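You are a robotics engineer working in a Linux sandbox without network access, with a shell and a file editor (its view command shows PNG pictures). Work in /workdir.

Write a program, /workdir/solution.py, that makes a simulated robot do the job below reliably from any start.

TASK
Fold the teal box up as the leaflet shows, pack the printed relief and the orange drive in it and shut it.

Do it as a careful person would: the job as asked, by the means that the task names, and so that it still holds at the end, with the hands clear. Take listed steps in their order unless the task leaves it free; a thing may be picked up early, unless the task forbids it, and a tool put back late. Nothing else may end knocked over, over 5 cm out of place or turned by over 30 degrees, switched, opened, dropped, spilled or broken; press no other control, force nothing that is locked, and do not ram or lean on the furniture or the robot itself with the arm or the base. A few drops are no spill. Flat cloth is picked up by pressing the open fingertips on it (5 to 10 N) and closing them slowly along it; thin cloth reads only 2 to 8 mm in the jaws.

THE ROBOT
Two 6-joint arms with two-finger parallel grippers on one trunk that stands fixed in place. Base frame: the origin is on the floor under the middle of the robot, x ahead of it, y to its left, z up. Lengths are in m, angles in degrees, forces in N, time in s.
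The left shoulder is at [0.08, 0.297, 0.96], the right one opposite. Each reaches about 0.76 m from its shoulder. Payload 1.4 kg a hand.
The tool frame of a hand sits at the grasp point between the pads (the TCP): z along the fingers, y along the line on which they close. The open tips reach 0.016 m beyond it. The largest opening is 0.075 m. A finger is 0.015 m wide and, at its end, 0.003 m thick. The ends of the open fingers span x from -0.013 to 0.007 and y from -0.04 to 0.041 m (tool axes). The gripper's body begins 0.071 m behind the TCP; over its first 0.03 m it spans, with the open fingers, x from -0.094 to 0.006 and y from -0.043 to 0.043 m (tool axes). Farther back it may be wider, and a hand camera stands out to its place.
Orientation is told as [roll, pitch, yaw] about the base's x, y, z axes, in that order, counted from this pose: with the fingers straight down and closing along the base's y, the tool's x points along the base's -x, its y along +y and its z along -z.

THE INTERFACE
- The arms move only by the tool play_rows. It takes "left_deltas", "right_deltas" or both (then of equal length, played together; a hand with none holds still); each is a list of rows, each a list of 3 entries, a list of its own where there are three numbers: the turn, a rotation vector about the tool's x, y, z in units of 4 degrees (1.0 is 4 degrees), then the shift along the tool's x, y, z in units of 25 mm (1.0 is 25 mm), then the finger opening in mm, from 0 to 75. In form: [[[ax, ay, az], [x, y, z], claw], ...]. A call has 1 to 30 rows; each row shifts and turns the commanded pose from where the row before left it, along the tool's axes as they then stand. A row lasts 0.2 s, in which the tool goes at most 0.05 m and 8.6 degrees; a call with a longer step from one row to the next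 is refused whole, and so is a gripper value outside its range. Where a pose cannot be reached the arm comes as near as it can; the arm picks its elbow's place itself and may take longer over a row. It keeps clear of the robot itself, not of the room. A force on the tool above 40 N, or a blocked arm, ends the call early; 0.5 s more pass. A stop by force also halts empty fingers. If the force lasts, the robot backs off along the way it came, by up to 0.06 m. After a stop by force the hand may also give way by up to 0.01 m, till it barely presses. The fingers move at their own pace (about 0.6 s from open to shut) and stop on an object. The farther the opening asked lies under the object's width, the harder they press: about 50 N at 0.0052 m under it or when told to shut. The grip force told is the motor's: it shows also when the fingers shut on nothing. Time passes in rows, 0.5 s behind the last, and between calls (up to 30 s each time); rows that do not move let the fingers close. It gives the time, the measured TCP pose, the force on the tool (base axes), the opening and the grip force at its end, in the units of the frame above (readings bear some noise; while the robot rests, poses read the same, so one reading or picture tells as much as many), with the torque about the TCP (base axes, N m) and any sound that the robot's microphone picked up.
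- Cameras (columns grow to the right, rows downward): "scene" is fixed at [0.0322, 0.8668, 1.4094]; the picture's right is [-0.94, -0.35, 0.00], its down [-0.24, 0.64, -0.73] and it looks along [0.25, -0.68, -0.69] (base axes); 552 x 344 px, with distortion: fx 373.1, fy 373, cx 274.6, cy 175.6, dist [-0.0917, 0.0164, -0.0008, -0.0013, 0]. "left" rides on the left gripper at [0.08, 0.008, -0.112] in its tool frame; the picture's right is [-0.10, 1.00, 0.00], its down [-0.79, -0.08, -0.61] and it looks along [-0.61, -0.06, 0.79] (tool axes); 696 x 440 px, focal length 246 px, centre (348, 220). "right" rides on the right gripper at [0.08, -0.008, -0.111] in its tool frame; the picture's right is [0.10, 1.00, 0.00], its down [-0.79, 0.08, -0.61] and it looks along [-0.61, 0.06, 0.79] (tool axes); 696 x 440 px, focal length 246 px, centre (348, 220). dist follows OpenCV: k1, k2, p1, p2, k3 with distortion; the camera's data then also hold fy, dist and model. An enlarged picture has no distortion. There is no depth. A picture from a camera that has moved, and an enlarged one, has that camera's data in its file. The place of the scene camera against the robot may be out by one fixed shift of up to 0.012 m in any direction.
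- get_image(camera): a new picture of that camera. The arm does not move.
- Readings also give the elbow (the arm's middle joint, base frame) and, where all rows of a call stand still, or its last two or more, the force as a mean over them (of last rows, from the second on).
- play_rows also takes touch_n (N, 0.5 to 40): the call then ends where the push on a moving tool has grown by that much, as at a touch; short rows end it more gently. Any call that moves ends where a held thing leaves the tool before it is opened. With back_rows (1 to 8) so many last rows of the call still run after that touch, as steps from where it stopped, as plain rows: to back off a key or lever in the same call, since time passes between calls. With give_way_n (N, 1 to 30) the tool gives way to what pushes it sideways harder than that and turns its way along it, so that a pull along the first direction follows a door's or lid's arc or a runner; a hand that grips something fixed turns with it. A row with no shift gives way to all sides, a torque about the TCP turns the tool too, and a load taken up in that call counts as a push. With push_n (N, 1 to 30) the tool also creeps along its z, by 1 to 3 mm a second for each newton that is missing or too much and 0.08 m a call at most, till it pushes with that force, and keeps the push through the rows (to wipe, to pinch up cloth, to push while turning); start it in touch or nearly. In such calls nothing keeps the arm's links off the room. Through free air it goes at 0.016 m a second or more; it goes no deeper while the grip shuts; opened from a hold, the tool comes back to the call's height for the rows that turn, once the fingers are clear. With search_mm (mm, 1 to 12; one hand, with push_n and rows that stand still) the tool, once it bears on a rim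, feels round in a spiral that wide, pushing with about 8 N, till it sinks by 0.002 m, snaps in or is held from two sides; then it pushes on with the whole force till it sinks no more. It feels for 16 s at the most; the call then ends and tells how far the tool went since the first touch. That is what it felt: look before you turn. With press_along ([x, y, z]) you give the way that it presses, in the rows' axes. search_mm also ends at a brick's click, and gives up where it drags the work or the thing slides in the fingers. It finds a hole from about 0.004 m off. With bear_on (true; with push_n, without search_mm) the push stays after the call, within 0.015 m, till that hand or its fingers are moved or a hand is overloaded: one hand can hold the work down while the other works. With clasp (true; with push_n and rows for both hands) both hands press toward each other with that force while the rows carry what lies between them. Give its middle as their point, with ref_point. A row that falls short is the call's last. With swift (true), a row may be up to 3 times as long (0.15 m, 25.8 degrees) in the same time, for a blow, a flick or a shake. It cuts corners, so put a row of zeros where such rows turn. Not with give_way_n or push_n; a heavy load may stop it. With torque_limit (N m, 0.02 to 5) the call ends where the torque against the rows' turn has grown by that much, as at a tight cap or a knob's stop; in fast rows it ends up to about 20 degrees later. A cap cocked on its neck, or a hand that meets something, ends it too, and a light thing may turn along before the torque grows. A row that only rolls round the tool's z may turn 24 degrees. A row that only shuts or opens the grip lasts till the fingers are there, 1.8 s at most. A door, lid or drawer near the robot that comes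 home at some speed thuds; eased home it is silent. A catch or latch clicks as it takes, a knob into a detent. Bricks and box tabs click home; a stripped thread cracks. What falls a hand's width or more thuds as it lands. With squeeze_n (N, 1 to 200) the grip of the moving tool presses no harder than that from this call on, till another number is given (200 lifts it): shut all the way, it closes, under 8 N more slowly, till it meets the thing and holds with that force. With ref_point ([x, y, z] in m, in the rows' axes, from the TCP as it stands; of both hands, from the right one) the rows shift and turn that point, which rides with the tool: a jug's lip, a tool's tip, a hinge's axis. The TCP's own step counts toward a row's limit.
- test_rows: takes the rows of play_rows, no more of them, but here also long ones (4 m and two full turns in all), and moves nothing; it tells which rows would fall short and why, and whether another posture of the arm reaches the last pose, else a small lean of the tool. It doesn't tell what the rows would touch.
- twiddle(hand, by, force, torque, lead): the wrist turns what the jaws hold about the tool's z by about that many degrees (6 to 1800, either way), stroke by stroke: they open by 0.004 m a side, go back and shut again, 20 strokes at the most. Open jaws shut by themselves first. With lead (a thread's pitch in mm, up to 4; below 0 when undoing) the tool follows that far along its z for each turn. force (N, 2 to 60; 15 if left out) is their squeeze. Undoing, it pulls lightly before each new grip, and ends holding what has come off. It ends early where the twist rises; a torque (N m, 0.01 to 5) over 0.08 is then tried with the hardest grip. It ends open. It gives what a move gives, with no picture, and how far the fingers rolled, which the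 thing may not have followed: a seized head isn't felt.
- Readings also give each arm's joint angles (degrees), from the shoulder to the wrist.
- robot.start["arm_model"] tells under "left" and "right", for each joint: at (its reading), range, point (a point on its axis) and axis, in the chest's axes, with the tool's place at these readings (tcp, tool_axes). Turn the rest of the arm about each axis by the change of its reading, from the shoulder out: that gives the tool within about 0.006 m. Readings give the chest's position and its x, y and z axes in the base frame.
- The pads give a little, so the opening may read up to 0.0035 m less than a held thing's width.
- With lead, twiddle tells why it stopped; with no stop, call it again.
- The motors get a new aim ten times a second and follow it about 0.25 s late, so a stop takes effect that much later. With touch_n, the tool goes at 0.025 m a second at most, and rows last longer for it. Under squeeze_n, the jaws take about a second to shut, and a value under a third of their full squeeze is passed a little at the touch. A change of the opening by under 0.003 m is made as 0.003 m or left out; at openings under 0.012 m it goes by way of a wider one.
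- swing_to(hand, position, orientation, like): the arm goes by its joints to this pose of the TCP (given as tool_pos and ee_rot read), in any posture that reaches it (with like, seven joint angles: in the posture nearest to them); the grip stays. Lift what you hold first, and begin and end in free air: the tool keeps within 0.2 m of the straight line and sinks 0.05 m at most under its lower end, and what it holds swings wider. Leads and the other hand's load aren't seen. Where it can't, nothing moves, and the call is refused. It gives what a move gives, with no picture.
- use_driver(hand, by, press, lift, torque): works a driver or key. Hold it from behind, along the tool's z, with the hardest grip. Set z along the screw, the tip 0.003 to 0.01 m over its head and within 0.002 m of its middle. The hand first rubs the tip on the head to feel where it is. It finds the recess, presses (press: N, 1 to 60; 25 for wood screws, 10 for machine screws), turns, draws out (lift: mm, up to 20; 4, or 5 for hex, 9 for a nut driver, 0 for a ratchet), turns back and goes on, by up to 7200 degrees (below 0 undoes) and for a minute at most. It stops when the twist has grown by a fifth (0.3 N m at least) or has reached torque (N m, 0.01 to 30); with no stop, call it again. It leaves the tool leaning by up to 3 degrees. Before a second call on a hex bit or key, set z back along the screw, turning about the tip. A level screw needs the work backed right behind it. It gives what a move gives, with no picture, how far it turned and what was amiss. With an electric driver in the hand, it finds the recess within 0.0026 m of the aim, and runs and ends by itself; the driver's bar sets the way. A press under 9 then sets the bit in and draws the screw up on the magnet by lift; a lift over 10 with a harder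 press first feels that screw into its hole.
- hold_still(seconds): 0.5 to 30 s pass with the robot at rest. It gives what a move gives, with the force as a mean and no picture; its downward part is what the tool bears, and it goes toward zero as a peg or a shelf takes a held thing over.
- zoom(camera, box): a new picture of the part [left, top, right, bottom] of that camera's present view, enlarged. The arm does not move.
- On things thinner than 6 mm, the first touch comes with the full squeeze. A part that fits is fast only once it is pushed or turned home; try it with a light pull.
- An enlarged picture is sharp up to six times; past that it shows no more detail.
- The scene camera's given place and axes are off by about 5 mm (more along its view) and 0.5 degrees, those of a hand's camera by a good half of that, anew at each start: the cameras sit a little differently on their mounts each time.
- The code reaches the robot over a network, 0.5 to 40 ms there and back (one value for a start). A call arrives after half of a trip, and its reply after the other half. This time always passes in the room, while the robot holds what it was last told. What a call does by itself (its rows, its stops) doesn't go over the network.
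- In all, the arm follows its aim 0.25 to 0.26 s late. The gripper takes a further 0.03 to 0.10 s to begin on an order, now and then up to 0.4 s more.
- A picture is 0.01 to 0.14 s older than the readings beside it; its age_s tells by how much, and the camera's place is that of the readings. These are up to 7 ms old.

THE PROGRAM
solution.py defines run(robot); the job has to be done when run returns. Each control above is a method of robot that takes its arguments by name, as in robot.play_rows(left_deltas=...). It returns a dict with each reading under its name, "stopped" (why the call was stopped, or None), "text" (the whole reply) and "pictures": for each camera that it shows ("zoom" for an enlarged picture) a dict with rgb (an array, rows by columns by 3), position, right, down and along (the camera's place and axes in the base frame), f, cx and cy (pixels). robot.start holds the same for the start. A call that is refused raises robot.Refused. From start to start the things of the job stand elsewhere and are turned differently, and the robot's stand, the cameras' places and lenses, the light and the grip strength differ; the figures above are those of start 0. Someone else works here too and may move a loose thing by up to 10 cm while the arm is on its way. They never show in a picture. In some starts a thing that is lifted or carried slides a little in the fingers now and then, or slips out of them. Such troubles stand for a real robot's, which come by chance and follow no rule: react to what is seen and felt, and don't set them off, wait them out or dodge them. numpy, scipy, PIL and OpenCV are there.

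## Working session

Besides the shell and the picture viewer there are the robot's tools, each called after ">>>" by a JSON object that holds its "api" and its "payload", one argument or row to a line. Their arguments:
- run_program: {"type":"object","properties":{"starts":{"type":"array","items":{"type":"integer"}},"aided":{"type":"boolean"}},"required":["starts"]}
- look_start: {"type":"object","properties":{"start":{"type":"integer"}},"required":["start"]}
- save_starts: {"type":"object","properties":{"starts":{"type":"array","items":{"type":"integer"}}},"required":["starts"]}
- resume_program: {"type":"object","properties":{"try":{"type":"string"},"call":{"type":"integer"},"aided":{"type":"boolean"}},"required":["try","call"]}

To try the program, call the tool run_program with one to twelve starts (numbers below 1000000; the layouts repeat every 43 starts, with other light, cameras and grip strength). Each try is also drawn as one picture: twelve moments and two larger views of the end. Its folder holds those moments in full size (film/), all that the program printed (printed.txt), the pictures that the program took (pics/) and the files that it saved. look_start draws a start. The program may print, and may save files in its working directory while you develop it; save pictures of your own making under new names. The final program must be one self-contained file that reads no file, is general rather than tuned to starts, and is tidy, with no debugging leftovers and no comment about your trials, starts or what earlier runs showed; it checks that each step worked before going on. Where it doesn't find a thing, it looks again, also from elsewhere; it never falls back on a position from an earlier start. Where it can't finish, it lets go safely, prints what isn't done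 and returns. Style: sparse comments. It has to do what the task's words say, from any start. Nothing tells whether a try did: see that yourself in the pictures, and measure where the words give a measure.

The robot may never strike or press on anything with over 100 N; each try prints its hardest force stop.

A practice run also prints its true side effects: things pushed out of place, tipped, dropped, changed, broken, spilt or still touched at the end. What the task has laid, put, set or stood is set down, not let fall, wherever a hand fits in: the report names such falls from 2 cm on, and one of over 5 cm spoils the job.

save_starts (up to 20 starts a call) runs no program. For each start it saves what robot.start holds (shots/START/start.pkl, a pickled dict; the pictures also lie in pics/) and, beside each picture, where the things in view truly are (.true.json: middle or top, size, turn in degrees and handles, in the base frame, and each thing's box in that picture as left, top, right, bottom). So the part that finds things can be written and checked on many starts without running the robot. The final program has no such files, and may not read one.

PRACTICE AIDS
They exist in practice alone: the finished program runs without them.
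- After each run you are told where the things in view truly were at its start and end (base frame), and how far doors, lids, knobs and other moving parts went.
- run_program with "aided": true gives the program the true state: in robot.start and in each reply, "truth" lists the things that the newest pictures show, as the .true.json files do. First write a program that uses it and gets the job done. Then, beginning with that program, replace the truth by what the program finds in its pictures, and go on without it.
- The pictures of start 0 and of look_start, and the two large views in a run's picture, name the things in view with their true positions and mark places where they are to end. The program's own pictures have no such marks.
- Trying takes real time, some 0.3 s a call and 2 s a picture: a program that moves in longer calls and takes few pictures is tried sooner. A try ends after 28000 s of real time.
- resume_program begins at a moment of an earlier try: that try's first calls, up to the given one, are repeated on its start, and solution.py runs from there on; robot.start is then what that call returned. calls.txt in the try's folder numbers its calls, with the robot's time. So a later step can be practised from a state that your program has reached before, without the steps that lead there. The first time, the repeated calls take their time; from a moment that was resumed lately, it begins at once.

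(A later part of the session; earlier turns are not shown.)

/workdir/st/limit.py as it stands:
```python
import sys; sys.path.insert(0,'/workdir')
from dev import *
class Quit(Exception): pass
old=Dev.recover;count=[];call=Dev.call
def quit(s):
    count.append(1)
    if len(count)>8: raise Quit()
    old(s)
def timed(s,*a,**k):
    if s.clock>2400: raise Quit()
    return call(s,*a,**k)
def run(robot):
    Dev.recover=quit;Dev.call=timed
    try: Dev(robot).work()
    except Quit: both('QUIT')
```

```bash
cd /workdir; cat src/b_world.py src/e_things.py src/f_stage.py src/j_job.py
```

```text
from b_vision import *


def corners(xs, ys, zs):
    return np.array([(x, y, z) for x in xs for y in ys for z in zs], float)


class Ground:
    """A plan of the table: its near edge, its right end, and how much room there is at each place."""
    CELL, CORNER = 5.0, np.array([50, -700])
    GRID = np.dstack([*(CORNER[:, None, None] + CELL * np.mgrid[:180, :290]), np.full((180, 290), TABLE)])

    def __init__(self, views, box):
        seen = wood = 0
        for pic, T in views:
            px = pic.project(T, self.GRID)
            near = 1 / (1 + (norm(self.GRID - T[:3, 3], axis=2) / 350) ** 4)
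            seen, wood = seen + near * sample(pic.shown, px), wood + near * sample(pic.shown * pic.wood, px)
        card = np.zeros(self.GRID.shape[:2], 'u1')
        for outline in CARD.outlines({}):
            cv2.fillConvexPoly(card, np.int32(self.cells(apply(box, outline)) + 0.5), 1)
        wood, known = wood > 0.55 * seen + 1e-3, (seen > 1e-2) & (card == 0)
        x, y = self.GRID[..., 0], self.GRID[..., 1]

        def begin(region, axis):
            share = (wood & region).sum(axis) / ((known & region).sum(axis) + 5)
            return np.argmax(np.convolve(share > 0.6, np.ones(10), 'valid') > 9)

        self.edge = x[begin((y > -250) & (y < 450), 1), 0]
        self.end = y[0, begin((x > self.edge + 30) & (x < self.edge + 220), 0)]
        self.taken = np.uint8(~wood & (cv2.dilate(card, np.ones((3, 3), 'u1')) == 0)
                              & (x > self.edge + 120) & (y > self.end + 30))
        self.chart([])

    def chart(self, things):
        """What is large, and neither table nor one of the things, is in the way."""
        for thing in things:
            cv2.fillConvexPoly(self.taken, cv2.convexHull(np.int32(self.cells(apply(thing.pose, thing.corners)) + 0.5)), 0)
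        disc = cv2.getStructuringElement(cv2.MORPH_ELLIPSE, (19, 19))
        blocked = cv2.dilate(cv2.morphologyEx(self.taken, cv2.MORPH_OPEN, disc), np.ones((7, 7), 'u1')) & self.taken
        self.field = self.CELL * (cv2.distanceTransform(1 - blocked, cv2.DIST_L2, 5)
                                  - cv2.distanceTransform(blocked, cv2.DIST_L2, 5))

    def cells(self, P):
        return ((np.asarray(P)[..., :2] - self.CORNER) / self.CELL)[..., ::-1]

    def room(self, P):
        """Distance to the leaflet, which leans away."""
        return (sample(self.field, self.cells(P), 200) + 0.4 * (P[:, 2] - TABLE)).min()

    def support(self, P):
        return (P[:, :2] - [self.edge, self.end]).min()


class Thing:
    """A block-shaped thing to pack. Its pose has x along its length; `good` is the quality of a match that can be trusted."""

    def __init__(self, name, size, good):
        self.name, self.size, self.good, self.pose, self.belief = name, size, good, None, 0
        length, width, height = size
        self.corners = corners((-length / 2, length / 2), (-width / 2, width / 2), (0, height))
        self.points = corners(np.linspace(-0.5, 0.5, 13) * length, np.linspace(-0.5, 0.5, 7) * width, (0, height + 5))

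    def boxed(self):
        return self.pose[2, 3] > TABLE + 1

    def distance(self, T, P):
        return (np.abs(apply(inv(T), P)[:, :2]) - np.array(self.size[:2]) / 2).max(1).min()

    def evidence(self, pic):
        own = pic.orange
        if self.name == 'drive':
            labels = cv2.connectedComponents(own.astype('u1'))[1]
            filled = np.zeros(own.shape, 'u1')
            for k in np.where(np.bincount(labels.ravel()) > 40)[0][1:]:
                cv2.fillConvexPoly(filled, cv2.convexHull(np.argwhere(labels == k)[:, ::-1].astype('i4')), 1)
            own = own | (filled > 0) & ~pic.wood & (pic.teal < 0.5)
        else:
            own = ~(pic.wood | pic.orange | (pic.teal > 0.5))
        return (2 * own.astype('f4') - 1) * pic.shown

    def candidates(self, pic, T, evidence, allowed):
        plan = sample(evidence, pic.project(T, Ground.GRID + self.size[2] / 2 * Z)).astype('f4')
        yaws, scores = np.arange(0, 180, 15), []
        for yaw in yaws:
            shape = np.zeros((41, 41), 'u1')
            px = (self.corners @ rot(Z, yaw).T)[:, 1::-1] / Ground.CELL + 20
            cv2.fillConvexPoly(shape, cv2.convexHull(np.int32(16 * px)), 1, shift=4)
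            pattern = 2 * shape.astype('f4') - cv2.dilate(shape, np.ones((7, 7), 'u1'))
            scores.append(cv2.filter2D(plan, -1, pattern) / np.abs(pattern).sum())
        best = np.max(scores, 0) * allowed
        for _ in range(4):
            i, j = np.unravel_index(best.argmax(), best.shape)
            if best[i, j] > 0.3:
                yield np.r_[Ground.GRID[i, j, :2], yaws[np.argmax(scores, 0)[i, j]]]
                best[max(i - 10, 0):i + 11, max(j - 10, 0):j + 11] = 0

    def find(self, pic, T, allowed, floor=0):
        """The best match of the thing's silhouette: its quality, the share of it in view, and its pose."""
        evidence, found = self.evidence(pic), []

        def cover(p, grow=1.0):
            px = pic.outline(T, apply(raised(planar(*p), floor), self.corners * [(1 + grow) / 2, grow, 1]))
            low = np.clip(px.min(0), 0, 2000).astype(int)
            part = evidence[low[1]:max(int(px[:, 1].max()) + 2, 0), low[0]:max(int(px[:, 0].max()) + 2, 0)]
            mask = np.zeros(part.shape, 'u1')
            if part.size:
                cv2.fillConvexPoly(mask, np.int32(16 * (px - low)), 1, shift=4)
            return np.array([part[mask > 0].sum(), np.abs(part[mask > 0]).sum(), cv2.contourArea(px)])

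        for p in self.candidates(pic, T, evidence, allowed):
            for step in (6, 6, 4, 4, 2, 2, 1, 1):
                p = max((p + step * d for d in corners(*[(0, -1, 1)] * 3)), key=lambda q: cover(q)[0])
            inner, ring = cover(p), cover(p, 1.5) - cover(p, 1.15)
            quality = (inner[0] / (inner[1] + 1) - ring[0] / (ring[1] + 1)) / 2
            if inner[1] > max(0.5 * inner[2], 120):
                found.append((quality, min(inner[1] / inner[2], 1), raised(planar(*p), floor)))
        return max((f for f in found if f[0] > 0.6), key=lambda f: f[0], default=None)
from d_eyes import *


class Handler(Watcher):
    """Finds, shifts and carries the things to pack."""

    def __init__(self, robot):
        super().__init__(robot)
        self.things = [Thing('relief', (118, 52, 16), 0.76), Thing('drive', (95, 52, 18), 0.6)]

    def note(self, *words):
        pass

    def lift(self, arm, height, gap=None):
        self.go(arm, aim(arm.goal, gap), raised(arm.goal, max(TABLE + height - arm.goal[2, 3], 1)))

    def lookouts(self):
        spots = ((330, -210, 0, 0), (400, -130, 22, -35), (390, -260, 22, 35), (290, -60, -6, 0), (290, -340, -6, 0),
                 (370, 60, 15, 0), (470, -200, 30, 0))
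        return [self.facing(self.right, np.array([x, y, TABLE + 200]), lean, turn) for x, y, lean, turn in spots]

    def spy(self, thing, pic, eye, share=0.9):
        """Looks for the thing in one picture; true if it was seen clearly."""
        x, y = Ground.GRID[..., 0], Ground.GRID[..., 1]
        found = thing.find(pic, eye, (x > self.ground.edge) & (y > self.ground.end) & (x < 820) & (self.ground.field > -30))
        self.note(None, thing, found)
        if not found:
            return False
        quality, seen, P = found
        sure = quality > thing.good - 0.04 * self.setbacks and seen > share
        if sure or thing.pose is None or quality * seen > thing.belief:
            inside = self.angle('front') > 80 and np.abs(apply(inv(self.box), P[:3, 3])[:2]).max() < 80
            thing.pose, thing.belief = raised(P, 3 * inside), 1 if sure else quality * seen
        return sure and norm((P - eye)[:3, 3]) < 520

    def search(self, things):
        arm, missing = self.right, list(things)
        self.lift(arm, 150, 75)
        for T in self.lookouts():
            if missing:
                self.travel(arm, T, 75)
                pic = self.picture(arm)
                missing = [thing for thing in missing if not self.spy(thing, pic, arm.eye())]
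        for thing in missing:
            if thing.pose is None:
                raise Trouble('the %s is not to be seen' % thing.name)

    def survey(self):
        """Maps the table and finds the things on it."""
        for T in self.lookouts()[:2]:
            self.travel(self.right, T, 75)
            self.picture(self.right)
        views, self.views = [(pic, arm.eye(q)) for pic, arm, q in self.views], []
        self.ground = Ground(views, self.box)
        self.search([thing for thing in self.things if not any(self.spy(thing, *view) for view in views[:-3:-1])])
        self.ground.chart(self.things)

    def locate(self, thing):
        """Takes a close look at the thing, and searches for it if it has gone."""
        arm = self.right
        for attempt in range(3):
            p = thing.pose[:3, 3]
            out = unit((p - arm.pivots[0]) * [1, 1, 0])
            views = [self.facing(arm, p - back * out + 130 * Z, lean, 25 * attempt)
                     for back, lean in ((0, 0), (-30, -8), (40, 12), (90, 25), (140, 35), (200, 40))]
            self.lift(arm, 110, 75)
            self.travel(arm, next((T for T in views if arm.margin(T) > 5), views[-1]), 75)
            if self.spy(thing, self.picture(arm), arm.eye(), 0.75):
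                return
            thing.pose = None
            self.search([thing])
        raise Trouble('the %s is not to be made out' % thing.name)

    def card(self, B=None):
        return apply(self.box if B is None else B, CARD.place(CARD.frames(self.angles), slice(None, None, 3)))

    def others(self, thing):
        return np.vstack([apply(other.pose, other.points) for other in self.things if other is not thing])

    def fits(self, thing, T, gap):
        """Whether the right hand has room at this pose."""
        arm, card = self.right, self.card()
        near = np.vstack([self.others(thing), card[card[:, 2] > TABLE + 8]])
        hand = apply(T, np.vstack(arm.shape(gap) + [[80, 0, -128]]))
        room = self.ground.room(hand) - min(self.ground.room(apply(thing.pose, thing.corners)), 8)
        return arm.clearance(T, gap, near) > 2 and room > 0 and hand[-1, 2] > TABLE + 45

    def grip(self, P, lean):
        return P @ pose([4 * sin(lean), 0, 6.5 + 4 * sin(lean)], rpy(0, -lean, 0))

    def grips(self, P, lean):
        """The reachable ones of the two ways to hold a thing across its width."""
        options = [self.grip(P @ pose(R=rot(Z, turn)), lean) for turn in (0, 180)]
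        return [T for T in options if self.right.margin(T, raised(T, 65), T @ pose(-60 * Z)) > 7]

    def carry(self, thing, targets, leans, height):
        """Brings the thing to the first target that can be reached. None if there is none."""
        picks = [(lean, T, gap) for gap in (75, 63) for lean in leans
                 for T in self.grips(thing.pose, lean) if self.fits(thing, T, gap)]
        plan = next(((*pick, G) for Q in targets for pick in picks
                     for G in self.grips(Q, pick[0]) if self.fits(thing, G, 52)), None)
        if plan is None:
            return None
        lean, T, gap, G = plan
        if self.take(thing, T, gap, lean):
            self.bring(G, lean, height)
            thing.pose = G @ inv(self.grip(np.eye(4), lean))
            self.put(G)
        return True

    def take(self, thing, T, gap, lean):
        arm, before = self.right, thing.pose
        self.travel(arm, raised(T @ pose(-60 * Z), 35), 75)
        self.go(arm, T @ pose(-60 * Z))
        if not thing.boxed():
            if not self.spy(thing, self.picture(arm), arm.eye(), 0.55):
                return False
            along, across, yaw = flat(inv(before) @ thing.pose)
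            if abs(along) > 25 or abs(across) > 15 or abs(wrap(yaw, 180)) > 15:
                return False
            T = before @ pose(across * Y, rot(Z, wrap(yaw, 180))) @ inv(before) @ T
        self.go(arm, aim(T @ pose(-32 * Z), gap))
        self.settle(arm)
        self.go(arm, T, T, pace=7)
        if arm.miss()[2] < 6:
            self.go(arm, aim(T, 55), *[aim(T, 40)] * 5, squeeze_n=40)
            if 45 < arm.opening < 56:
                self.held = T, lean
                return True
        self.go(arm, *[aim(T, gap)] * 3, T @ pose(-60 * Z))
        return False

    def bring(self, G, lean, height):
        """Carries the held thing level and low to above G."""
        arm, tilt = self.right, rpy(0, -lean, 0)
        self.go(arm, raised(arm.goal, max(G[2, 3] + height - arm.goal[2, 3], 1)), pace=15)
        way = [pose([*P[:2, 3], G[2, 3] + height], rot(Z, atan2(-P[0, 1], P[1, 1])) @ tilt)
               for P in self.route(arm, raised(G, height))]
        self.go(arm, *way, pace=25)
        self.settle(arm)
        if not 45 < arm.opening < 56:
            raise Trouble('a thing slipped from the fingers')

    def put(self, G):
        arm = self.right
        self.go(arm, raised(G, 12), pace=10)
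        if arm.miss()[2] > 9:
            raise Trouble('a thing met something on its way down')
        self.go(arm, raised(G, -3), raised(G, -3), pace=4)
        self.held = None
        self.go(arm, *[aim(raised(G, -1), 58)] * 4, raised(G, 25), pace=8)
        self.go(arm, raised(G, 70), aim(raised(G, 100), 75))

    def slide(self, arm, path, gap, press):
        """Presses on something with the fingertips and takes it along."""
        T, G = path[0], path[-1]
        self.travel(arm, raised(T, 75), gap)
        self.go(arm, raised(T, 10))
        self.settle(arm, 3)
        self.go(arm, raised(T, -3), aim(T, gap, -press * Z), pace=4)
        before, lead = arm.tip(), np.zeros(3)

        def toward(P, way):
            return aim(P, gap, 0.33 * press * way / max(norm(way), 3) - press * Z)

        def short():
            return (G - T - arm.tip() + before)[:3, 3] * [1, 1, 0]

        self.go(arm, toward(T, (path[1] - T)[:3, 3]), *[toward(B, (B - A)[:3, 3]) for A, B in zip(path, path[1:])])
        for _ in range(3):
            if norm(short()) > 4:
                lead += 0.7 * short()
                self.go(arm, toward(pose(lead) @ G, short()))
        G = pose(-short()) @ G
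        self.go(arm, aim(G, gap, -press * Z), G, raised(G, 110))

    def pull(self, thing, targets):
        """Slides a thing that can't be gripped where it lies."""
        arm, P = self.right, thing.pose

        def swept(Q):
            return min(thing.distance(pose(p, P[:3, :3]), self.others(thing)) for p in np.linspace(P, Q, 12)[2:, :3, 3])

        for Q in sorted(targets[:40], key=lambda Q: swept(Q) < 3)[:4]:
            for lean, turn in ((0, 0), (20, 0), (32, 90), (32, -90), (45, 90), (45, -90), (56, 90), (56, -90)):
                T = self.facing(arm, P[:3, 3] + (thing.size[2] + 2 * sin(lean)) * Z, lean, turn)
                steps = np.linspace(0, 1, int(norm((Q - P)[:3, 3]) / 12) + 2)
                path = [self.facing(arm, T[:3, 3] + t * (Q - P)[:3, 3], lean, turn) for t in steps]
                if arm.margin(*[aim(K, 0, -7 * Z) for K in (T, path[-1])], raised(T, 75)) > 6 and self.fits(thing, T, 0):
                    self.slide(arm, path, 0, 7)
                    thing.pose = pose(Q[:3, 3], P[:3, :3])
                    return
        raise Trouble('the %s is out of reach' % thing.name)

    def in_way(self, thing, P, boxes, spare=0):
        """Whether a thing at P would hinder the box on its way through these poses, or the work at the last."""
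        u, v, _ = np.abs(apply(inv(boxes[-1]), apply(P, thing.points))).T - spare
        if self.angle('front') < 80 and ((u < 138) & (v < 200) | (u < 55) & (v < 238)).any():
            return True
        gaps = [thing.distance(P, self.card(B)) for B in boxes]
        return min(gaps) < (spare or min(gaps[0], 3) - 4)

    def shelves(self, thing, boxes):
        """Free places on the table from which the thing can be packed, the handiest first."""
        places = sorted(corners(range(310, 520, 20), range(-400, -40, 20), (90, 50, 130)),
                        key=lambda p: norm((p - [400, -190, 90]) * [1, 1, 0.7]))
        found, others = [], self.others(thing)
        for Q in (planar(*p) for p in places):
            P = apply(Q, thing.corners)
            if (min(self.ground.room(P) - 15, self.ground.support(P), thing.distance(Q, others) - 18) > 12
                    and not self.in_way(thing, Q, boxes, 12) and self.grips(Q, 30)):
                found.append(Q)
            if len(found) == 25:
                break
        return found

    def shift_aside(self, thing, boxes):
        targets = self.shelves(thing, boxes)
        if not targets:
            raise Trouble('there is no room for the %s' % thing.name)
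        if not self.carry(thing, targets, (10, 0, 20, 30, 38), 58 if self.angles else 36):
            self.pull(thing, targets)
        self.locate(thing)

    def clear(self, boxes):
        for thing in sorted(self.things, key=lambda thing: thing.pose[0, 3]):
            if not thing.boxed() and self.in_way(thing, thing.pose, boxes):
                self.park(self.left)
                self.locate(thing)
                for _ in range(4):
                    if self.in_way(thing, thing.pose, boxes):
                        self.shift_aside(thing, boxes)
from e_things import *


class Stager(Handler):
    """Slides the box to where a step can be done. A need: a hand, its key poses, where it lands and where it presses."""

    def need(self, arm, way, spots=((0, 0, 0),), pressed=(0, 0, 0)):
        return arm, [moved(inv(self.box), point) for point in way], spots, [pressed]

    def slacks(self, B, needs):
        _, y, yaw = flat(B)
        yield min(32 - abs(y - 140), 3 * (12 - abs(yaw)))
        yield min(self.ground.room(self.card(B)) - 4, self.ground.support(apply(B, corners((-60,), (-87, 130), (0,)))))
        for _, _, spots, pressed in needs:
            yield min(self.ground.room(apply(B, spots)), self.ground.support(apply(B, pressed)) - 16)
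        for arm, way, _, _ in needs:
            for point in way:
                yield arm.margin(moved(B, point))

    def best_place(self, needs):
        best = (-np.inf, None)
        places = corners(range(330, 450, 10), (140, 122, 158), (0, 4, -4, 8, -8))
        for B in (planar(*p) for p in sorted(places, key=lambda p: norm((p - [381, 140, 0]) * [1, 2.5, 9]))):
            least = np.inf
            for slack in self.slacks(B, needs):
                least = min(least, slack)
                if least <= best[0] + 1:
                    break
            else:
                best = (least, B)
            if best[0] >= 12:
                break
        return best

    def suits(self, need):
        return min(self.slacks(self.box, [need])) > 0

    def stage(self, *needs, within=None):
        """Meets the first need, and if it can the later ones too."""
        if not within and self.suits(needs[0]):
            return
        for count in sorted({len(needs), min(len(needs), 2), 1}, reverse=True):
            slack, goal = self.best_place(needs[:count])
            if slack > 6:
                break
        for _ in range(8):
            if abs(wrap(flat(goal)[2] - flat(self.box)[2])) > 60:
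                self.drag(goal)
        for attempt in range(8):
            off = flat(goal) - flat(self.box)
            near = np.abs([off[0], off[1] / 2, 3 * wrap(off[2])]).max() < (within or 20) + 2 * attempt
            if near and min(self.slacks(self.box, needs[:count])) > min(slack - 5, 0) - attempt / 2:
                return
            self.drag(goal)
        raise Trouble('the box does not slide into place')

    def holds(self):
        """Ways to take the box along: a pose of the left hand, and how hard it presses (not at all where it grips a side)."""
        sides = [(s, self.angle('side+' if s > 0 else 'side-')) for s in sorted((1, -1), key=lambda s: s * self.box[0, 0])]
        for (s, angle), lean, flip in itertools.product(sides, (0, 15, 30), (-1, 1)):
            if angle > 70:
                c = Crease(self, self.left, [81.5 * s, 20], [s, 0], flip, lean)
                yield c.tips(*(26 * ray(angle) - 1.5 * ray(angle - 90)), angle - 90, 3)[0], 0
            elif angle < 3:
                # Where the panels' corners meet, the table resists a twist least.
                yield self.box @ pose([77 * s, 108.5, 3], rpy(0, -lean, 90 + 90 * flip)), 19
        for lean, v in itertools.product((0, 12, 24, 36, 48), (0, 180, 240)):
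            yield self.facing(self.left, apply(self.box, [0, v, 3]), lean), 11

    def drag(self, goal):
        """Slides the box toward the goal. Pressing fingertips slip a little in a turn, so they turn farther."""
        arm, hub = self.left, np.array([0, 108.0, 3])
        turn = wrap(flat(goal)[2] - flat(self.box)[2])
        start, end = apply(self.box, hub), apply(goal, hub)
        if abs(turn) > 60:
            turn, end = self.turnabout(start, end, turn)
        steps = np.linspace(0, 1, int(max(norm(end - start) / 12, abs(turn) / 5)) + 2)
        boxes = [planar(*(start + t * (end - start))[:2], flat(self.box)[2] + t * turn) @ pose(-hub[1] * Y) for t in steps]
        self.clear(boxes[::len(boxes) // 10 + 1] + [boxes[-1], goal])
        self.lift(self.right, 120)
        self.park(self.right)
        for T, press in self.holds():
            path = [B @ inv(self.box) @ T for B in boxes]
            path = [pose(P[:3, 3], rot(Z, 0.3 * t * turn * (press > 0)) @ P[:3, :3]) for t, P in zip(steps, path)]
            if press and self.ground.support(np.array(path)[:, :3, 3]) < 15:
                continue
            if arm.margin(*[aim(P, 0, -press * Z) for P in path[::len(path) // 6 + 1] + path[-1:]], raised(T, 75)) > 6:
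                self.lift(arm, 90)
                if press:
                    self.slide(arm, path, 75, press)
                else:
                    self.tow(arm, path)
                self.box = boxes[-1]
                self.overlook(120 if abs(turn) > 10 else 25)
                return
        raise Trouble('the box is out of reach')

    def tow(self, arm, path):
        T, G = path[0], path[-1]
        self.travel(arm, raised(T, 75), 30)
        self.go(arm, raised(T, 26))
        self.settle(arm)
        self.go(arm, T, *[aim(T, 0)] * 4, *path, pace=13, squeeze_n=20)
        self.settle(arm)
        self.go(arm, *[aim(G, 30)] * 3, raised(G, 30), raised(G, 90))

    def turnabout(self, start, end, turn):
        """A box that lies the wrong way round first goes where it has room, then its lid swings past the far side."""
        hubs = corners(range(460, 290, -10), (end[1], end[1] - 20, end[1] + 20), (TABLE + 3,))
        hub = max(hubs, key=lambda p: min(self.ground.room(p[None]) - 240, 3 * (self.ground.support(p[None]) - 70), 10)
                  - abs(p[0] - max(end[0], self.ground.edge + 130)) / 20)
        return 0 if norm(hub - start) > 40 and abs(turn) > 140 else min(turn % 360 - 40, 55), hub
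from i_lid import *


class Job(Closer):
    """The leaflet's steps in their order; a step that goes wrong is taken up again from what is seen."""

    def prepare(self):
        self.ground, self.views = None, []
        first = [self.picture(arm, self.robot.start['pictures'][arm.hand]) for arm in self.arms if not self.setbacks]
        views = self.find_box(*first[:1])
        self.park(self.right)
        self.calibrate(self.left, views)
        self.park(self.left)
        self.calibrate(self.right, [])
        self.survey()

    def fold_sides(self):
        names = ['side+', 'side-', 'wing+', 'wing-']
        for k, name in enumerate(names[:2]):
            if self.angle(name) < 78:
                self.stage(*map(self.flap_need, names[k:]), self.front_need(), within=None if self.angles else 10)
                self.park(self.right)
                self.raise_flap(name, 84, 82, 138, 8, 20)

    def tuck_ears(self):
        for sv, *how in ((1, 88, 163, 4), (-1, 80, 152, 3)):
            self.stage(self.ear_need(sv), self.ear_need(-1), self.front_need(), self.flap_need('top'))
            self.fold_ears(sv, *how)

    def build_front(self):
        self.lift(self.left, 120)
        self.park(self.left)
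        self.search(self.things)
        self.clear([self.box])
        self.stage(self.front_need())
        self.fold_front()

    def crease_lid(self):
        self.lift(self.right, 120)
        self.park(self.right)
        for name, *how in (('wing+', 88, 87, 161, 8), ('wing-', 88, 87, 163, 8), ('flap', 48, 48, 105, 2)):
            if self.angle(name) < how[0]:
                self.stage(self.flap_need(name), self.flap_need('wing-'), self.pack_need(), *self.lid_needs())
                self.raise_flap(name, *how)

    def slots(self):
        return [self.box @ pose([u, 4, 3], rot(Z, 90)) for u in (33, -33)]

    def pack_need(self):
        return self.need(self.right, [raised(self.grip(self.slots()[0], 35), h) for h in (0, 65)])

    def packed(self, thing):
        u, v, _ = np.abs(apply(inv(self.box), apply(thing.pose, thing.corners)) - [0, 5, 0]).max(0)
        return thing.boxed() and max(u, v) < 73

    def inspect(self):
        """Looks into the box from above."""
        arm = self.left
        self.lift(arm, 130)
        self.travel(arm, self.facing(arm, apply(self.box, [0, 25, 150]), -8), 75)
        self.look(arm)
        pic, inside = self.picture(arm), norm(Ground.GRID - self.box[:3, 3], axis=2) < 75
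        for thing in self.things:
            found = thing.find(pic, arm.eye(), inside, 3)
            self.note(None, thing, found)
            if found:
                thing.pose = found[2]
            elif thing.boxed():
                thing.pose = None
        self.park(arm)
        self.search([thing for thing in self.things if thing.pose is None])

    def pack(self):
        self.stage(self.pack_need(), *self.lid_needs())
        self.inspect()
        for _ in range(12):
            loose = [thing for thing in self.things if not self.packed(thing)]
            if not loose:
                return
            thing = min(loose, key=lambda thing: (not thing.boxed(), thing.pose[0, 3]))
            if not thing.boxed():
                self.locate(thing)
            free = [Q for Q in self.slots() if thing.distance(Q, self.others(thing)) > 3]
            if thing.boxed():
                free.sort(key=lambda Q: norm((Q - thing.pose)[:3, 3]))
                if not self.carry(thing, free[:1], (30, 25, 35), 12):
                    self.pull(thing, free)
            elif not self.carry(thing, free, (30, 35, 25, 40), 58):
                self.shift_aside(thing, [self.box])
                continue
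            self.lift(self.right, 120)
            self.park(self.right)
            self.inspect()
        raise Trouble('the things are not in the box')

    def recover(self):
        """Sets down what is held, and draws both hands back."""
        for arm in self.arms[::-1]:
            try:
                arm.goal = arm.tip(arm.meant)
                if arm is self.right and self.held and arm.opening > 45:
                    self.bring(*self.held, 62)
                    self.put(self.held[0])
                self.held = None
                away = max(arm.goal @ pose(-55 * Z), raised(arm.goal, 55), key=lambda T: min(arm.margin(T), 2))
                self.go(arm, *[aim(arm.goal, min(arm.opening + 8, 75))] * 2, away, pace=12)
                self.lift(arm, 150)
                self.park(arm)
            except Trouble as trouble:
                print('While drawing back:', trouble)

    def resume(self):
        """Finds the box and the things again after a mishap."""
        if self.ground and 'back' not in self.angles:
            try:
                fit = self.overlook(120)
            except Trouble:
                self.find_box()
                fit = self.overlook(25)
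            for name in [name for name in self.angles if name[-1] in '+-']:
                if fit['share'] < 0.66 and (name[:4] == 'wing' or 'inner' not in self.angles):
                    fit = self.look(self.left, (name, 0, 110))
            lost = [thing for thing in self.things if thing.pose is None]
            if lost:
                self.park(self.left)
                self.search(lost)

    def withdraw(self):
        for arm in self.arms:
            self.lift(arm, 130)
            self.park(arm)

    def work(self):
        steps = [(self.prepare, 'find the box and the things'), (self.fold_sides, 'raise the sides'),
                 (self.tuck_ears, 'fold the ears in'), (self.build_front, 'roll the front wall over'),
                 (self.crease_lid, 'raise the wings and the flap'), (self.pack, 'pack the relief and the drive'),
                 (self.shut, 'shut the lid'), (self.withdraw, 'draw the hands back')]
        for k, (step, _) in enumerate(steps):
            for self.setbacks in range(8):
                try:
                    if self.setbacks:
                        self.resume()
                    step()
                    break
                except (Trouble, np.linalg.LinAlgError) as trouble:
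                    print('Trouble:', trouble)
                    self.recover()
            else:
                print('Not done:', '; '.join(words for _, words in steps[k:]))
                return
        print('The box is folded, packed and shut.')


def run(robot):
    Job(robot).work()
```

```bash
cd /workdir; head -30 runs/123_start37/calls.txt | cut -c1-200; ls runs/123_start37/pics | head -20; cat runs/123_start35/printed.txt; cat mall.sh; cat mock2.py
```

```text
1 2.1 s play_rows
2 4.1 s play_rows
3 5.1 s play_rows
4 6.0 s play_rows
5 8.0 s play_rows
6 9.0 s play_rows
7 10.5 s play_rows
8 11.6 s hold_still
9 11.6 s get_image
10 12.7 s play_rows
11 14.7 s play_rows
12 15.7 s play_rows
13 16.6 s play_rows
14 18.6 s play_rows
15 19.5 s play_rows
16 20.5 s play_rows
17 21.5 s hold_still
18 21.6 s get_image
19 22.7 s play_rows
20 24.7 s play_rows
21 25.6 s play_rows
22 26.6 s play_rows
23 28.6 s play_rows
24 29.5 s play_rows
25 30.5 s play_rows
26 31.5 s hold_still
27 31.6 s get_image
28 32.7 s play_rows
29 34.6 s play_rows
30 35.6 s play_rows
000_left.json
000_left.png
000_right.json
000_right.png
000_scene.json
000_scene.png
011_left.json
011_left.png
022_left.json
022_left.png
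032_left.json
032_left.png
043_left.json
043_left.png
054_left.json
054_left.png
065_left.json
065_left.png
075_left.json
075_left.png
Trouble: the right hand cannot reach there
Trouble: the right hand cannot reach there
Trouble: the right hand cannot reach there
Trouble: the right hand cannot reach there
Trouble: the right hand cannot reach there
Trouble: the right hand cannot reach there
Trouble: the right hand cannot reach there
Trouble: the right hand cannot reach there
Not done: raise the sides; fold the ears in; roll the front wall over; raise the wings and the flap; pack the relief and the drive; shut the lid; draw the hands back
for s in ${@:-$(seq 0 31)}; do echo $s; done | OMP_NUM_THREADS=1 OPENBLAS_NUM_THREADS=1 xargs -P2 -I{} sh -c 'timeout 250 python3 mock2.py {} > mk/{}.txt 2>&1'
for s in ${@:-$(seq 0 31)}; do echo "$s: drag $(grep -c '>> drag' mk/$s.txt) take $(grep -c '>> take' mk/$s.txt) pull $(grep -c '>> pull' mk/$s.txt) $(grep -E 'Error|Trouble|Not done' mk/$s.txt | sort -u | cut -c1-60| tr '\n' '|') $(grep '^time' mk/$s.txt | sed 's/np.int64//g; s/[(),:{}'"'"']//g' | cut -c1-230)"; done
from dev import *
import runpy
cur=[]
class Mock:
    class Refused(Exception): pass
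    def __init__(s,st):
        s.start=pickle.load(open(f'/workdir/shots/{st}/start.pkl','rb'));T={}
        for c in ('scene','left','right'):
            for t in json.load(open(f'/workdir/shots/{st}/pics/000_{c}.true.json'))['things']: T[t['name']]=t
        s.start['truth']=list(T.values());s.A={h:Arm(s.start,h) for h in('left','right')};s.q={h:s.A[h].q for h in s.A};s.g={h:75 for h in s.A};s.t=0;s.pics=0
    def sync(s,b):
        for a in b.arms: s.q[a.hand]=a.sent.copy();s.g[a.hand]=a.gap
    def reply(s):
        r=dict(stopped=None,text='',clock=s.t,pictures={})
        for h,a in s.A.items():
            q=s.q[h]
            if cur and getattr(cur[0],h).wrench.any(): q=getattr(cur[0],h).meant
            T=a.chain(q)[0]
            r.update({h+'_tool_pos':T[:3,3]/1000,h+'_ee_rot':Rotation.from_matrix(T[:3,:3]@np.diag([-1,1,-1])).as_euler('xyz',degrees=True),h+'_joint angles':np.insert(q,2,0),h+'_wrist_force':[0,0,0],h+'_torque':[0,0,0],h+'_finger_gap':s.g[h]/1000,h+'_grip_force':0})
        return r
    def play_rows(s,**k):
        for h,a in s.A.items():
            T=a.chain(s.q[h])[0]
            for w,d,g in k.get(h+'_deltas',[]):
                if norm(w)*4>8.6 or norm(d)>2: raise s.Refused('step')
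                T=T@shift(np.r_[np.array(d)*25,np.array(w)*4]);s.g[h]=g;s.q[h]=a.inverse(T,s.q[h])[0];s.t+=.2
        s.t+=.5;return s.reply()
    def hold_still(s,seconds): s.t+=seconds;return s.reply()
    def get_image(s,camera): s.pics+=1;return dict(pictures={camera:s.start['pictures'][camera]})
    def zoom(s,camera,box): return dict(pictures={'zoom':s.start['pictures'][camera]})
    def look(s,b,arm,scans):
        s.pics+=1;f0=b.angle('front')
        for sc in scans:
            if isinstance(sc,tuple): b.angles[sc[0]]=min(max(b.angle(sc[0])*1.5+(90 if 'ear' in sc[0] else 25),sc[1]),sc[2],67 if sc[0]=='lid' else 61 if sc[0]=='flap' else 78 if sc[0]=='top' else 90)
            elif len(sc)>1: b.angles.update({k:np.percentile([o[k] for o in sc],55) for k in sc[0]})
            else: b.angles.update(sc[0])
            if not isinstance(sc,tuple):
                if 'inner' in sc[0]: b.angles.update(front=90,top=85,inner=95);b.clicks+=1
                elif 'front' in sc[0]: b.angles['front']=min(f0+20,55)
                if 'back' in sc[0] and len(sc)>40: b.angles.update(back=89,lid=91)
        return dict(count=100,share=1,sd={k:1 for k in NM.values()})
def fake(m):
    from t8 import P
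    T={t['name']:t for t in m.start['truth']};st=int(sys.argv[1])
    def find_box(s,*a): s.box=P(T['teal box']);return [(s.left.bent(),s.sight(s.left,0))]
    def spy(s,thing,pic,eye,share=0):
        if thing.pose is None: thing.pose=P(T['printed relief' if thing.name=='relief' else 'orange drive'])
        return True
    def find(t,*a): return (1,1,t.pose) if a[2][tuple(np.int32((t.pose[:2,3]-Ground.CORNER)/5))] else None
    init=Ground.__init__
    def ground(g,views,box):
        sc=Picture(m.start['pictures']['scene']);init(g,[(sc,sc.T)],box);g.edge=min(g.edge,apply(box,np.vstack(CARD.outlines({})))[:,0].min()-5);g.end=min(-350,min(T[k]['centre'][1]*1000-80 for k in('printed relief','orange drive')))
        g.field=np.where(Ground.GRID[...,0]<480,np.maximum(g.field,480-Ground.GRID[...,0]),g.field)
    slide=Dev.slide;ch=Ground.chart;Ground.chart=lambda g,t:t or ch(g,t)
    def sl(s,arm,path,*a): slide(s,arm,path,*a);return path[-1]@inv(path[0])
    rd=Arm.read
    def read(a,r):
        rd(a,r)
        if a.hand=='right' and abs(a.opening-40)<.01: a.opening=50
    Dev.find_box=find_box;Dev.spy=spy;Thing.find=find;Ground.__init__=ground;Dev.slide=sl;Dev.adjust=lambda s,a,v,b:(a.error.__setitem__(3,float(os.environ.get('E3',0))),b)[1];Arm.read=read
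    pic=Picture(m.start['pictures']['left']);Dev.picture=lambda s,*a:s.views.append((pic,s.left,s.left.q)) or pic
if __name__=='__main__':
    m=Mock(int(sys.argv[1]));fake(m);lo={};cm=Arm.command;cl=Dev.call
    def call(s,*a,**k): cur[:]=[s];return cl(s,*a,**k)
    def command(a,T,gap,W):
        try: c=cm(a,T,gap,W)
        except Stopped:
            print('UNREACH',[f.name for f in __import__('traceback').extract_stack()[-6:-1]],T[:3,3],T[:3,2]*10,a.meant,a.joints(T,a.meant)[0]);raise
        if cur:
            s=cur[0];fn=next((f.name for f in __import__('traceback').extract_stack()[::-1] if f.name not in('command','go','travel','resync','<listcomp>')),'')
            def put(k,v): lo[fn+k]=min(lo.get(fn+k,(999,)),(int(v),s.n,a.hand[0],*np.int32(T[:3,3]).tolist()))
            d=apart(s);w=a.chain(c[:6])[1][3:,0].min();mg=min(*(c[:6]-a.limits[0]),*(a.limits[1]-c[:6]));miss=a.joints(T,a.meant)[1]
            if d<25: put(' apart',d)
            if w<229: put(' wrist',w)
            if mg<.5: put(' limit j%d'%np.minimum(c[:6]-a.limits[0],a.limits[1]-c[:6]).argmin(),-miss)
            elif miss>1: put(' miss',-miss)
        return c
    Arm.command=command;Dev.call=call;t0=time.time()
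    try: runpy.run_path(sys.argv[2] if len(sys.argv)>2 else 'solution.py')['run'](m)
    finally: print('time %.0f pics %d cpu %.0f'%(m.t,m.pics,time.time()-t0),lo)
```

View /workdir/runs/123_start37/film.png

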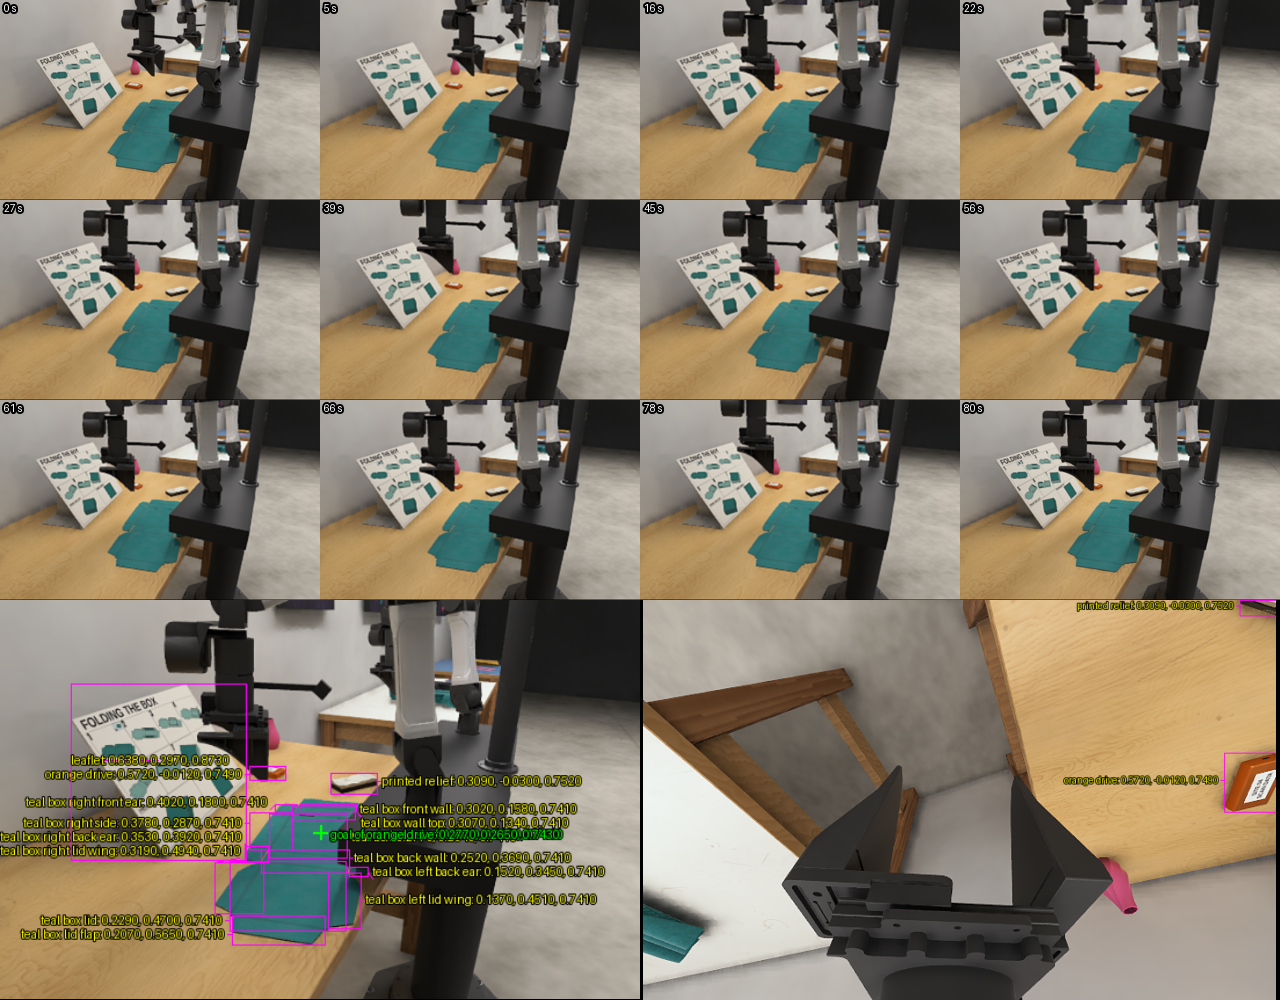

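```bash
cd /workdir; sed -n 1,75p src/b_vision.py; cp st/limit.py solution.py; sh mall.sh 32 33 34 35 36 37 38 39 40 41 42; cp st/final.py solution.py; grep -m3 UNREACH mk/35.txt
```

```text
from a_geom import *


class Picture:
    """An undistorted picture with its colour classes. Pixels count from the first pixel's middle."""

    def __init__(self, data):
        self.f = np.array([data['f'], data.get('fy', data['f'])])
        self.c = np.array([data['cx'], data['cy']]) - 0.5
        rgb = np.ascontiguousarray(data['rgb'])
        if data.get('dist') is not None:
            K = np.array([[self.f[0], 0, self.c[0]], [0, self.f[1], self.c[1]], [0, 0, 1]])
            rgb = cv2.undistort(rgb, K, np.array(data['dist'], float))
        axes = np.array([data['right'], data['down'], data['along']]).T
        self.T = pose(1000 * np.array(data['position']), Rotation.from_matrix(axes).as_matrix())
        self.rgb, self.shown = rgb, np.ones(rgb.shape[:2], 'f4')
        r, g, b = cv2.split(cv2.GaussianBlur(rgb.astype('f4'), (0, 0), 0.5))
        self.level = 0.5 * (g + b) - 0.72 * r
        self.teal = np.clip((np.minimum(g, 1.25 * b) - r) / (g + r + 20) / 0.16 - 0.45, 0, 1)
        grey = (self.teal < 0.5) & (r - b < 0.12 * (r + b) + 6) & (r < 105)
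        robot = cv2.morphologyEx(grey.astype('u1'), cv2.MORPH_OPEN, np.ones((5, 5), 'u1'))
        self.clear = 1 - cv2.dilate(robot, np.ones((3, 3), 'u1')).astype('f4')
        self.sort()

    def sort(self):
        """Tells wood and orange from the rest, by their tint against the table's."""
        r, g, b = cv2.split(cv2.GaussianBlur(self.rgb.astype('f4'), (0, 0), 0.8) + 6)
        red, yellow = np.log(r / g), np.log(g / b)
        likely = (red > 0.02) & (red < 0.42) & (yellow > 0.27) & (yellow < 0.75) & (g > 45)
        if likely.any():
            red, yellow, g = red - np.median(red[likely]), yellow - np.median(yellow[likely]), g / np.median(g[likely])
        self.orange = ((red > 0.25) & (yellow > 0.08) | (red > 0.05) & (yellow > 0.3)) & (g > 0.15)
        self.wood = (red > -0.22) & (red + yellow > -0.27) & (yellow > -0.22) & (g > 0.27) & ~self.orange

    def outline(self, T, P):
        return cv2.convexHull(np.clip(self.project(T, P), -3000, 3000).astype('f4'))[:, 0]

    def hide(self, T, P, rim=5):
        cv2.fillConvexPoly(self.shown, self.outline(T, P).astype('i4'), 0)
        cv2.polylines(self.shown, [self.outline(T, P).astype('i4')], True, 0, 2 * rim)

    def project(self, T, P):
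        Q = (P - T[:3, 3]) @ T[:3, :3]
        return Q[..., :2] / np.maximum(Q[..., 2:], 1) * self.f + self.c

    def rays(self, T, px):
        d = (np.asarray(px, float) - self.c) / self.f
        return np.concatenate([d, np.ones_like(d[..., :1])], -1) @ T[:3, :3].T

    def lift(self, T, px, z):
        d = self.rays(T, px)
        return T[:3, 3] + d * (z - T[2, 3]) / np.minimum(d[..., 2:], -1e-3)

    def inside(self, px, margin=3):
        return ((px > margin) & (px < np.array(self.teal.shape[::-1]) - 1 - margin)).all(-1)


def both(half):
    return half + [(-u, v) for u, v in half[::-1]]


def blank():
    """Panels in the box's frame (u to the right, v to the lid): parent, hinge, its way out, outlines."""
    panels = {
        'base': (None, (0, 0), (0, 1), [both([(81.5, -86.6), (81.5, 86.7)])]),
        'front': ('base', (0, -86.6), (0, -1), [both([(82.2, -129.5), (82.2, -86.6)])]),
        'top': ('front', (0, -129.5), (0, -1), [both([(78.4, -136.3), (78.4, -129.5)])]),
        'inner': ('top', (0, -136.3), (0, -1), [both([(75.4, -176.6), (78.2, -136.3)])] + [
            [(s * u, v) for u, v in ((27.5, -176.6), (29, -179.5), (60, -179.5), (61.5, -176.6))] for s in (1, -1)]),
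        'back': ('base', (0, 86.7), (0, 1), [both([(81, 86.7), (81, 129.7)])]),
        'lid': ('back', (0, 129.7), (0, 1), [both([(77.1, 129.7), (77.1, 292.5)])]),
        'flap': ('lid', (0, 292.5), (0, 1), [both([(71, 292.5), (60, 324.5)])])}
    for s, k in ((1, '+'), (-1, '-')):
        for name, parent, (u, v), (du, dv), outline in (
                ('side', 'base', (81.5, 0), (1, 0), [(81.5, -83.2), (123.3, -83.2), (123.3, 83.2), (81.5, 83.2)]),
32: drag 1 take 2 pull 0  time 632 pics 38 cpu 10 tuck apart 21 340 r 362 84 853
33: drag 1 take 2 pull 0  time 627 pics 38 cpu 10 tuck apart 21 337 r 362 84 853
34: drag 1 take 4 pull 0  time 676 pics 38 cpu 13 tuck apart 21 373 r 362 84 853
35: drag 1 take 3 pull 0  time 646 pics 38 cpu 11 tuck apart 21 353 r 362 84 853
36: drag 8 take 1 pull 0 Not done: raise the sides; fold the ears in; roll the front |Trouble: there is no room for the drive| time 194 pics 7 cpu 5 
37: drag 0 take 0 pull 0 Not done: find the box and the things; raise the sides; fold|Trouble: the left hand cannot see the box| time 66 pics 0 cpu 1 
38: drag 1 take 3 pull 0  time 648 pics 38 cpu 12 tuck apart 21 352 r 362 84 853
39: drag 1 take 4 pull 0  time 682 pics 38 cpu 14 tuck apart 21 376 r 362 84 853
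40: drag 1 take 3 pull 0  time 658 pics 38 cpu 13 tuck apart 21 358 r 362 84 853
41: drag 1 take 4 pull 0  time 681 pics 38 cpu 15 tuck apart 21 374 r 362 84 853
42: drag 0 take 0 pull 0 Not done: find the box and the things; raise the sides; fold|Trouble: the left hand cannot see the box| time 101 pics 0 cpu 2 
```

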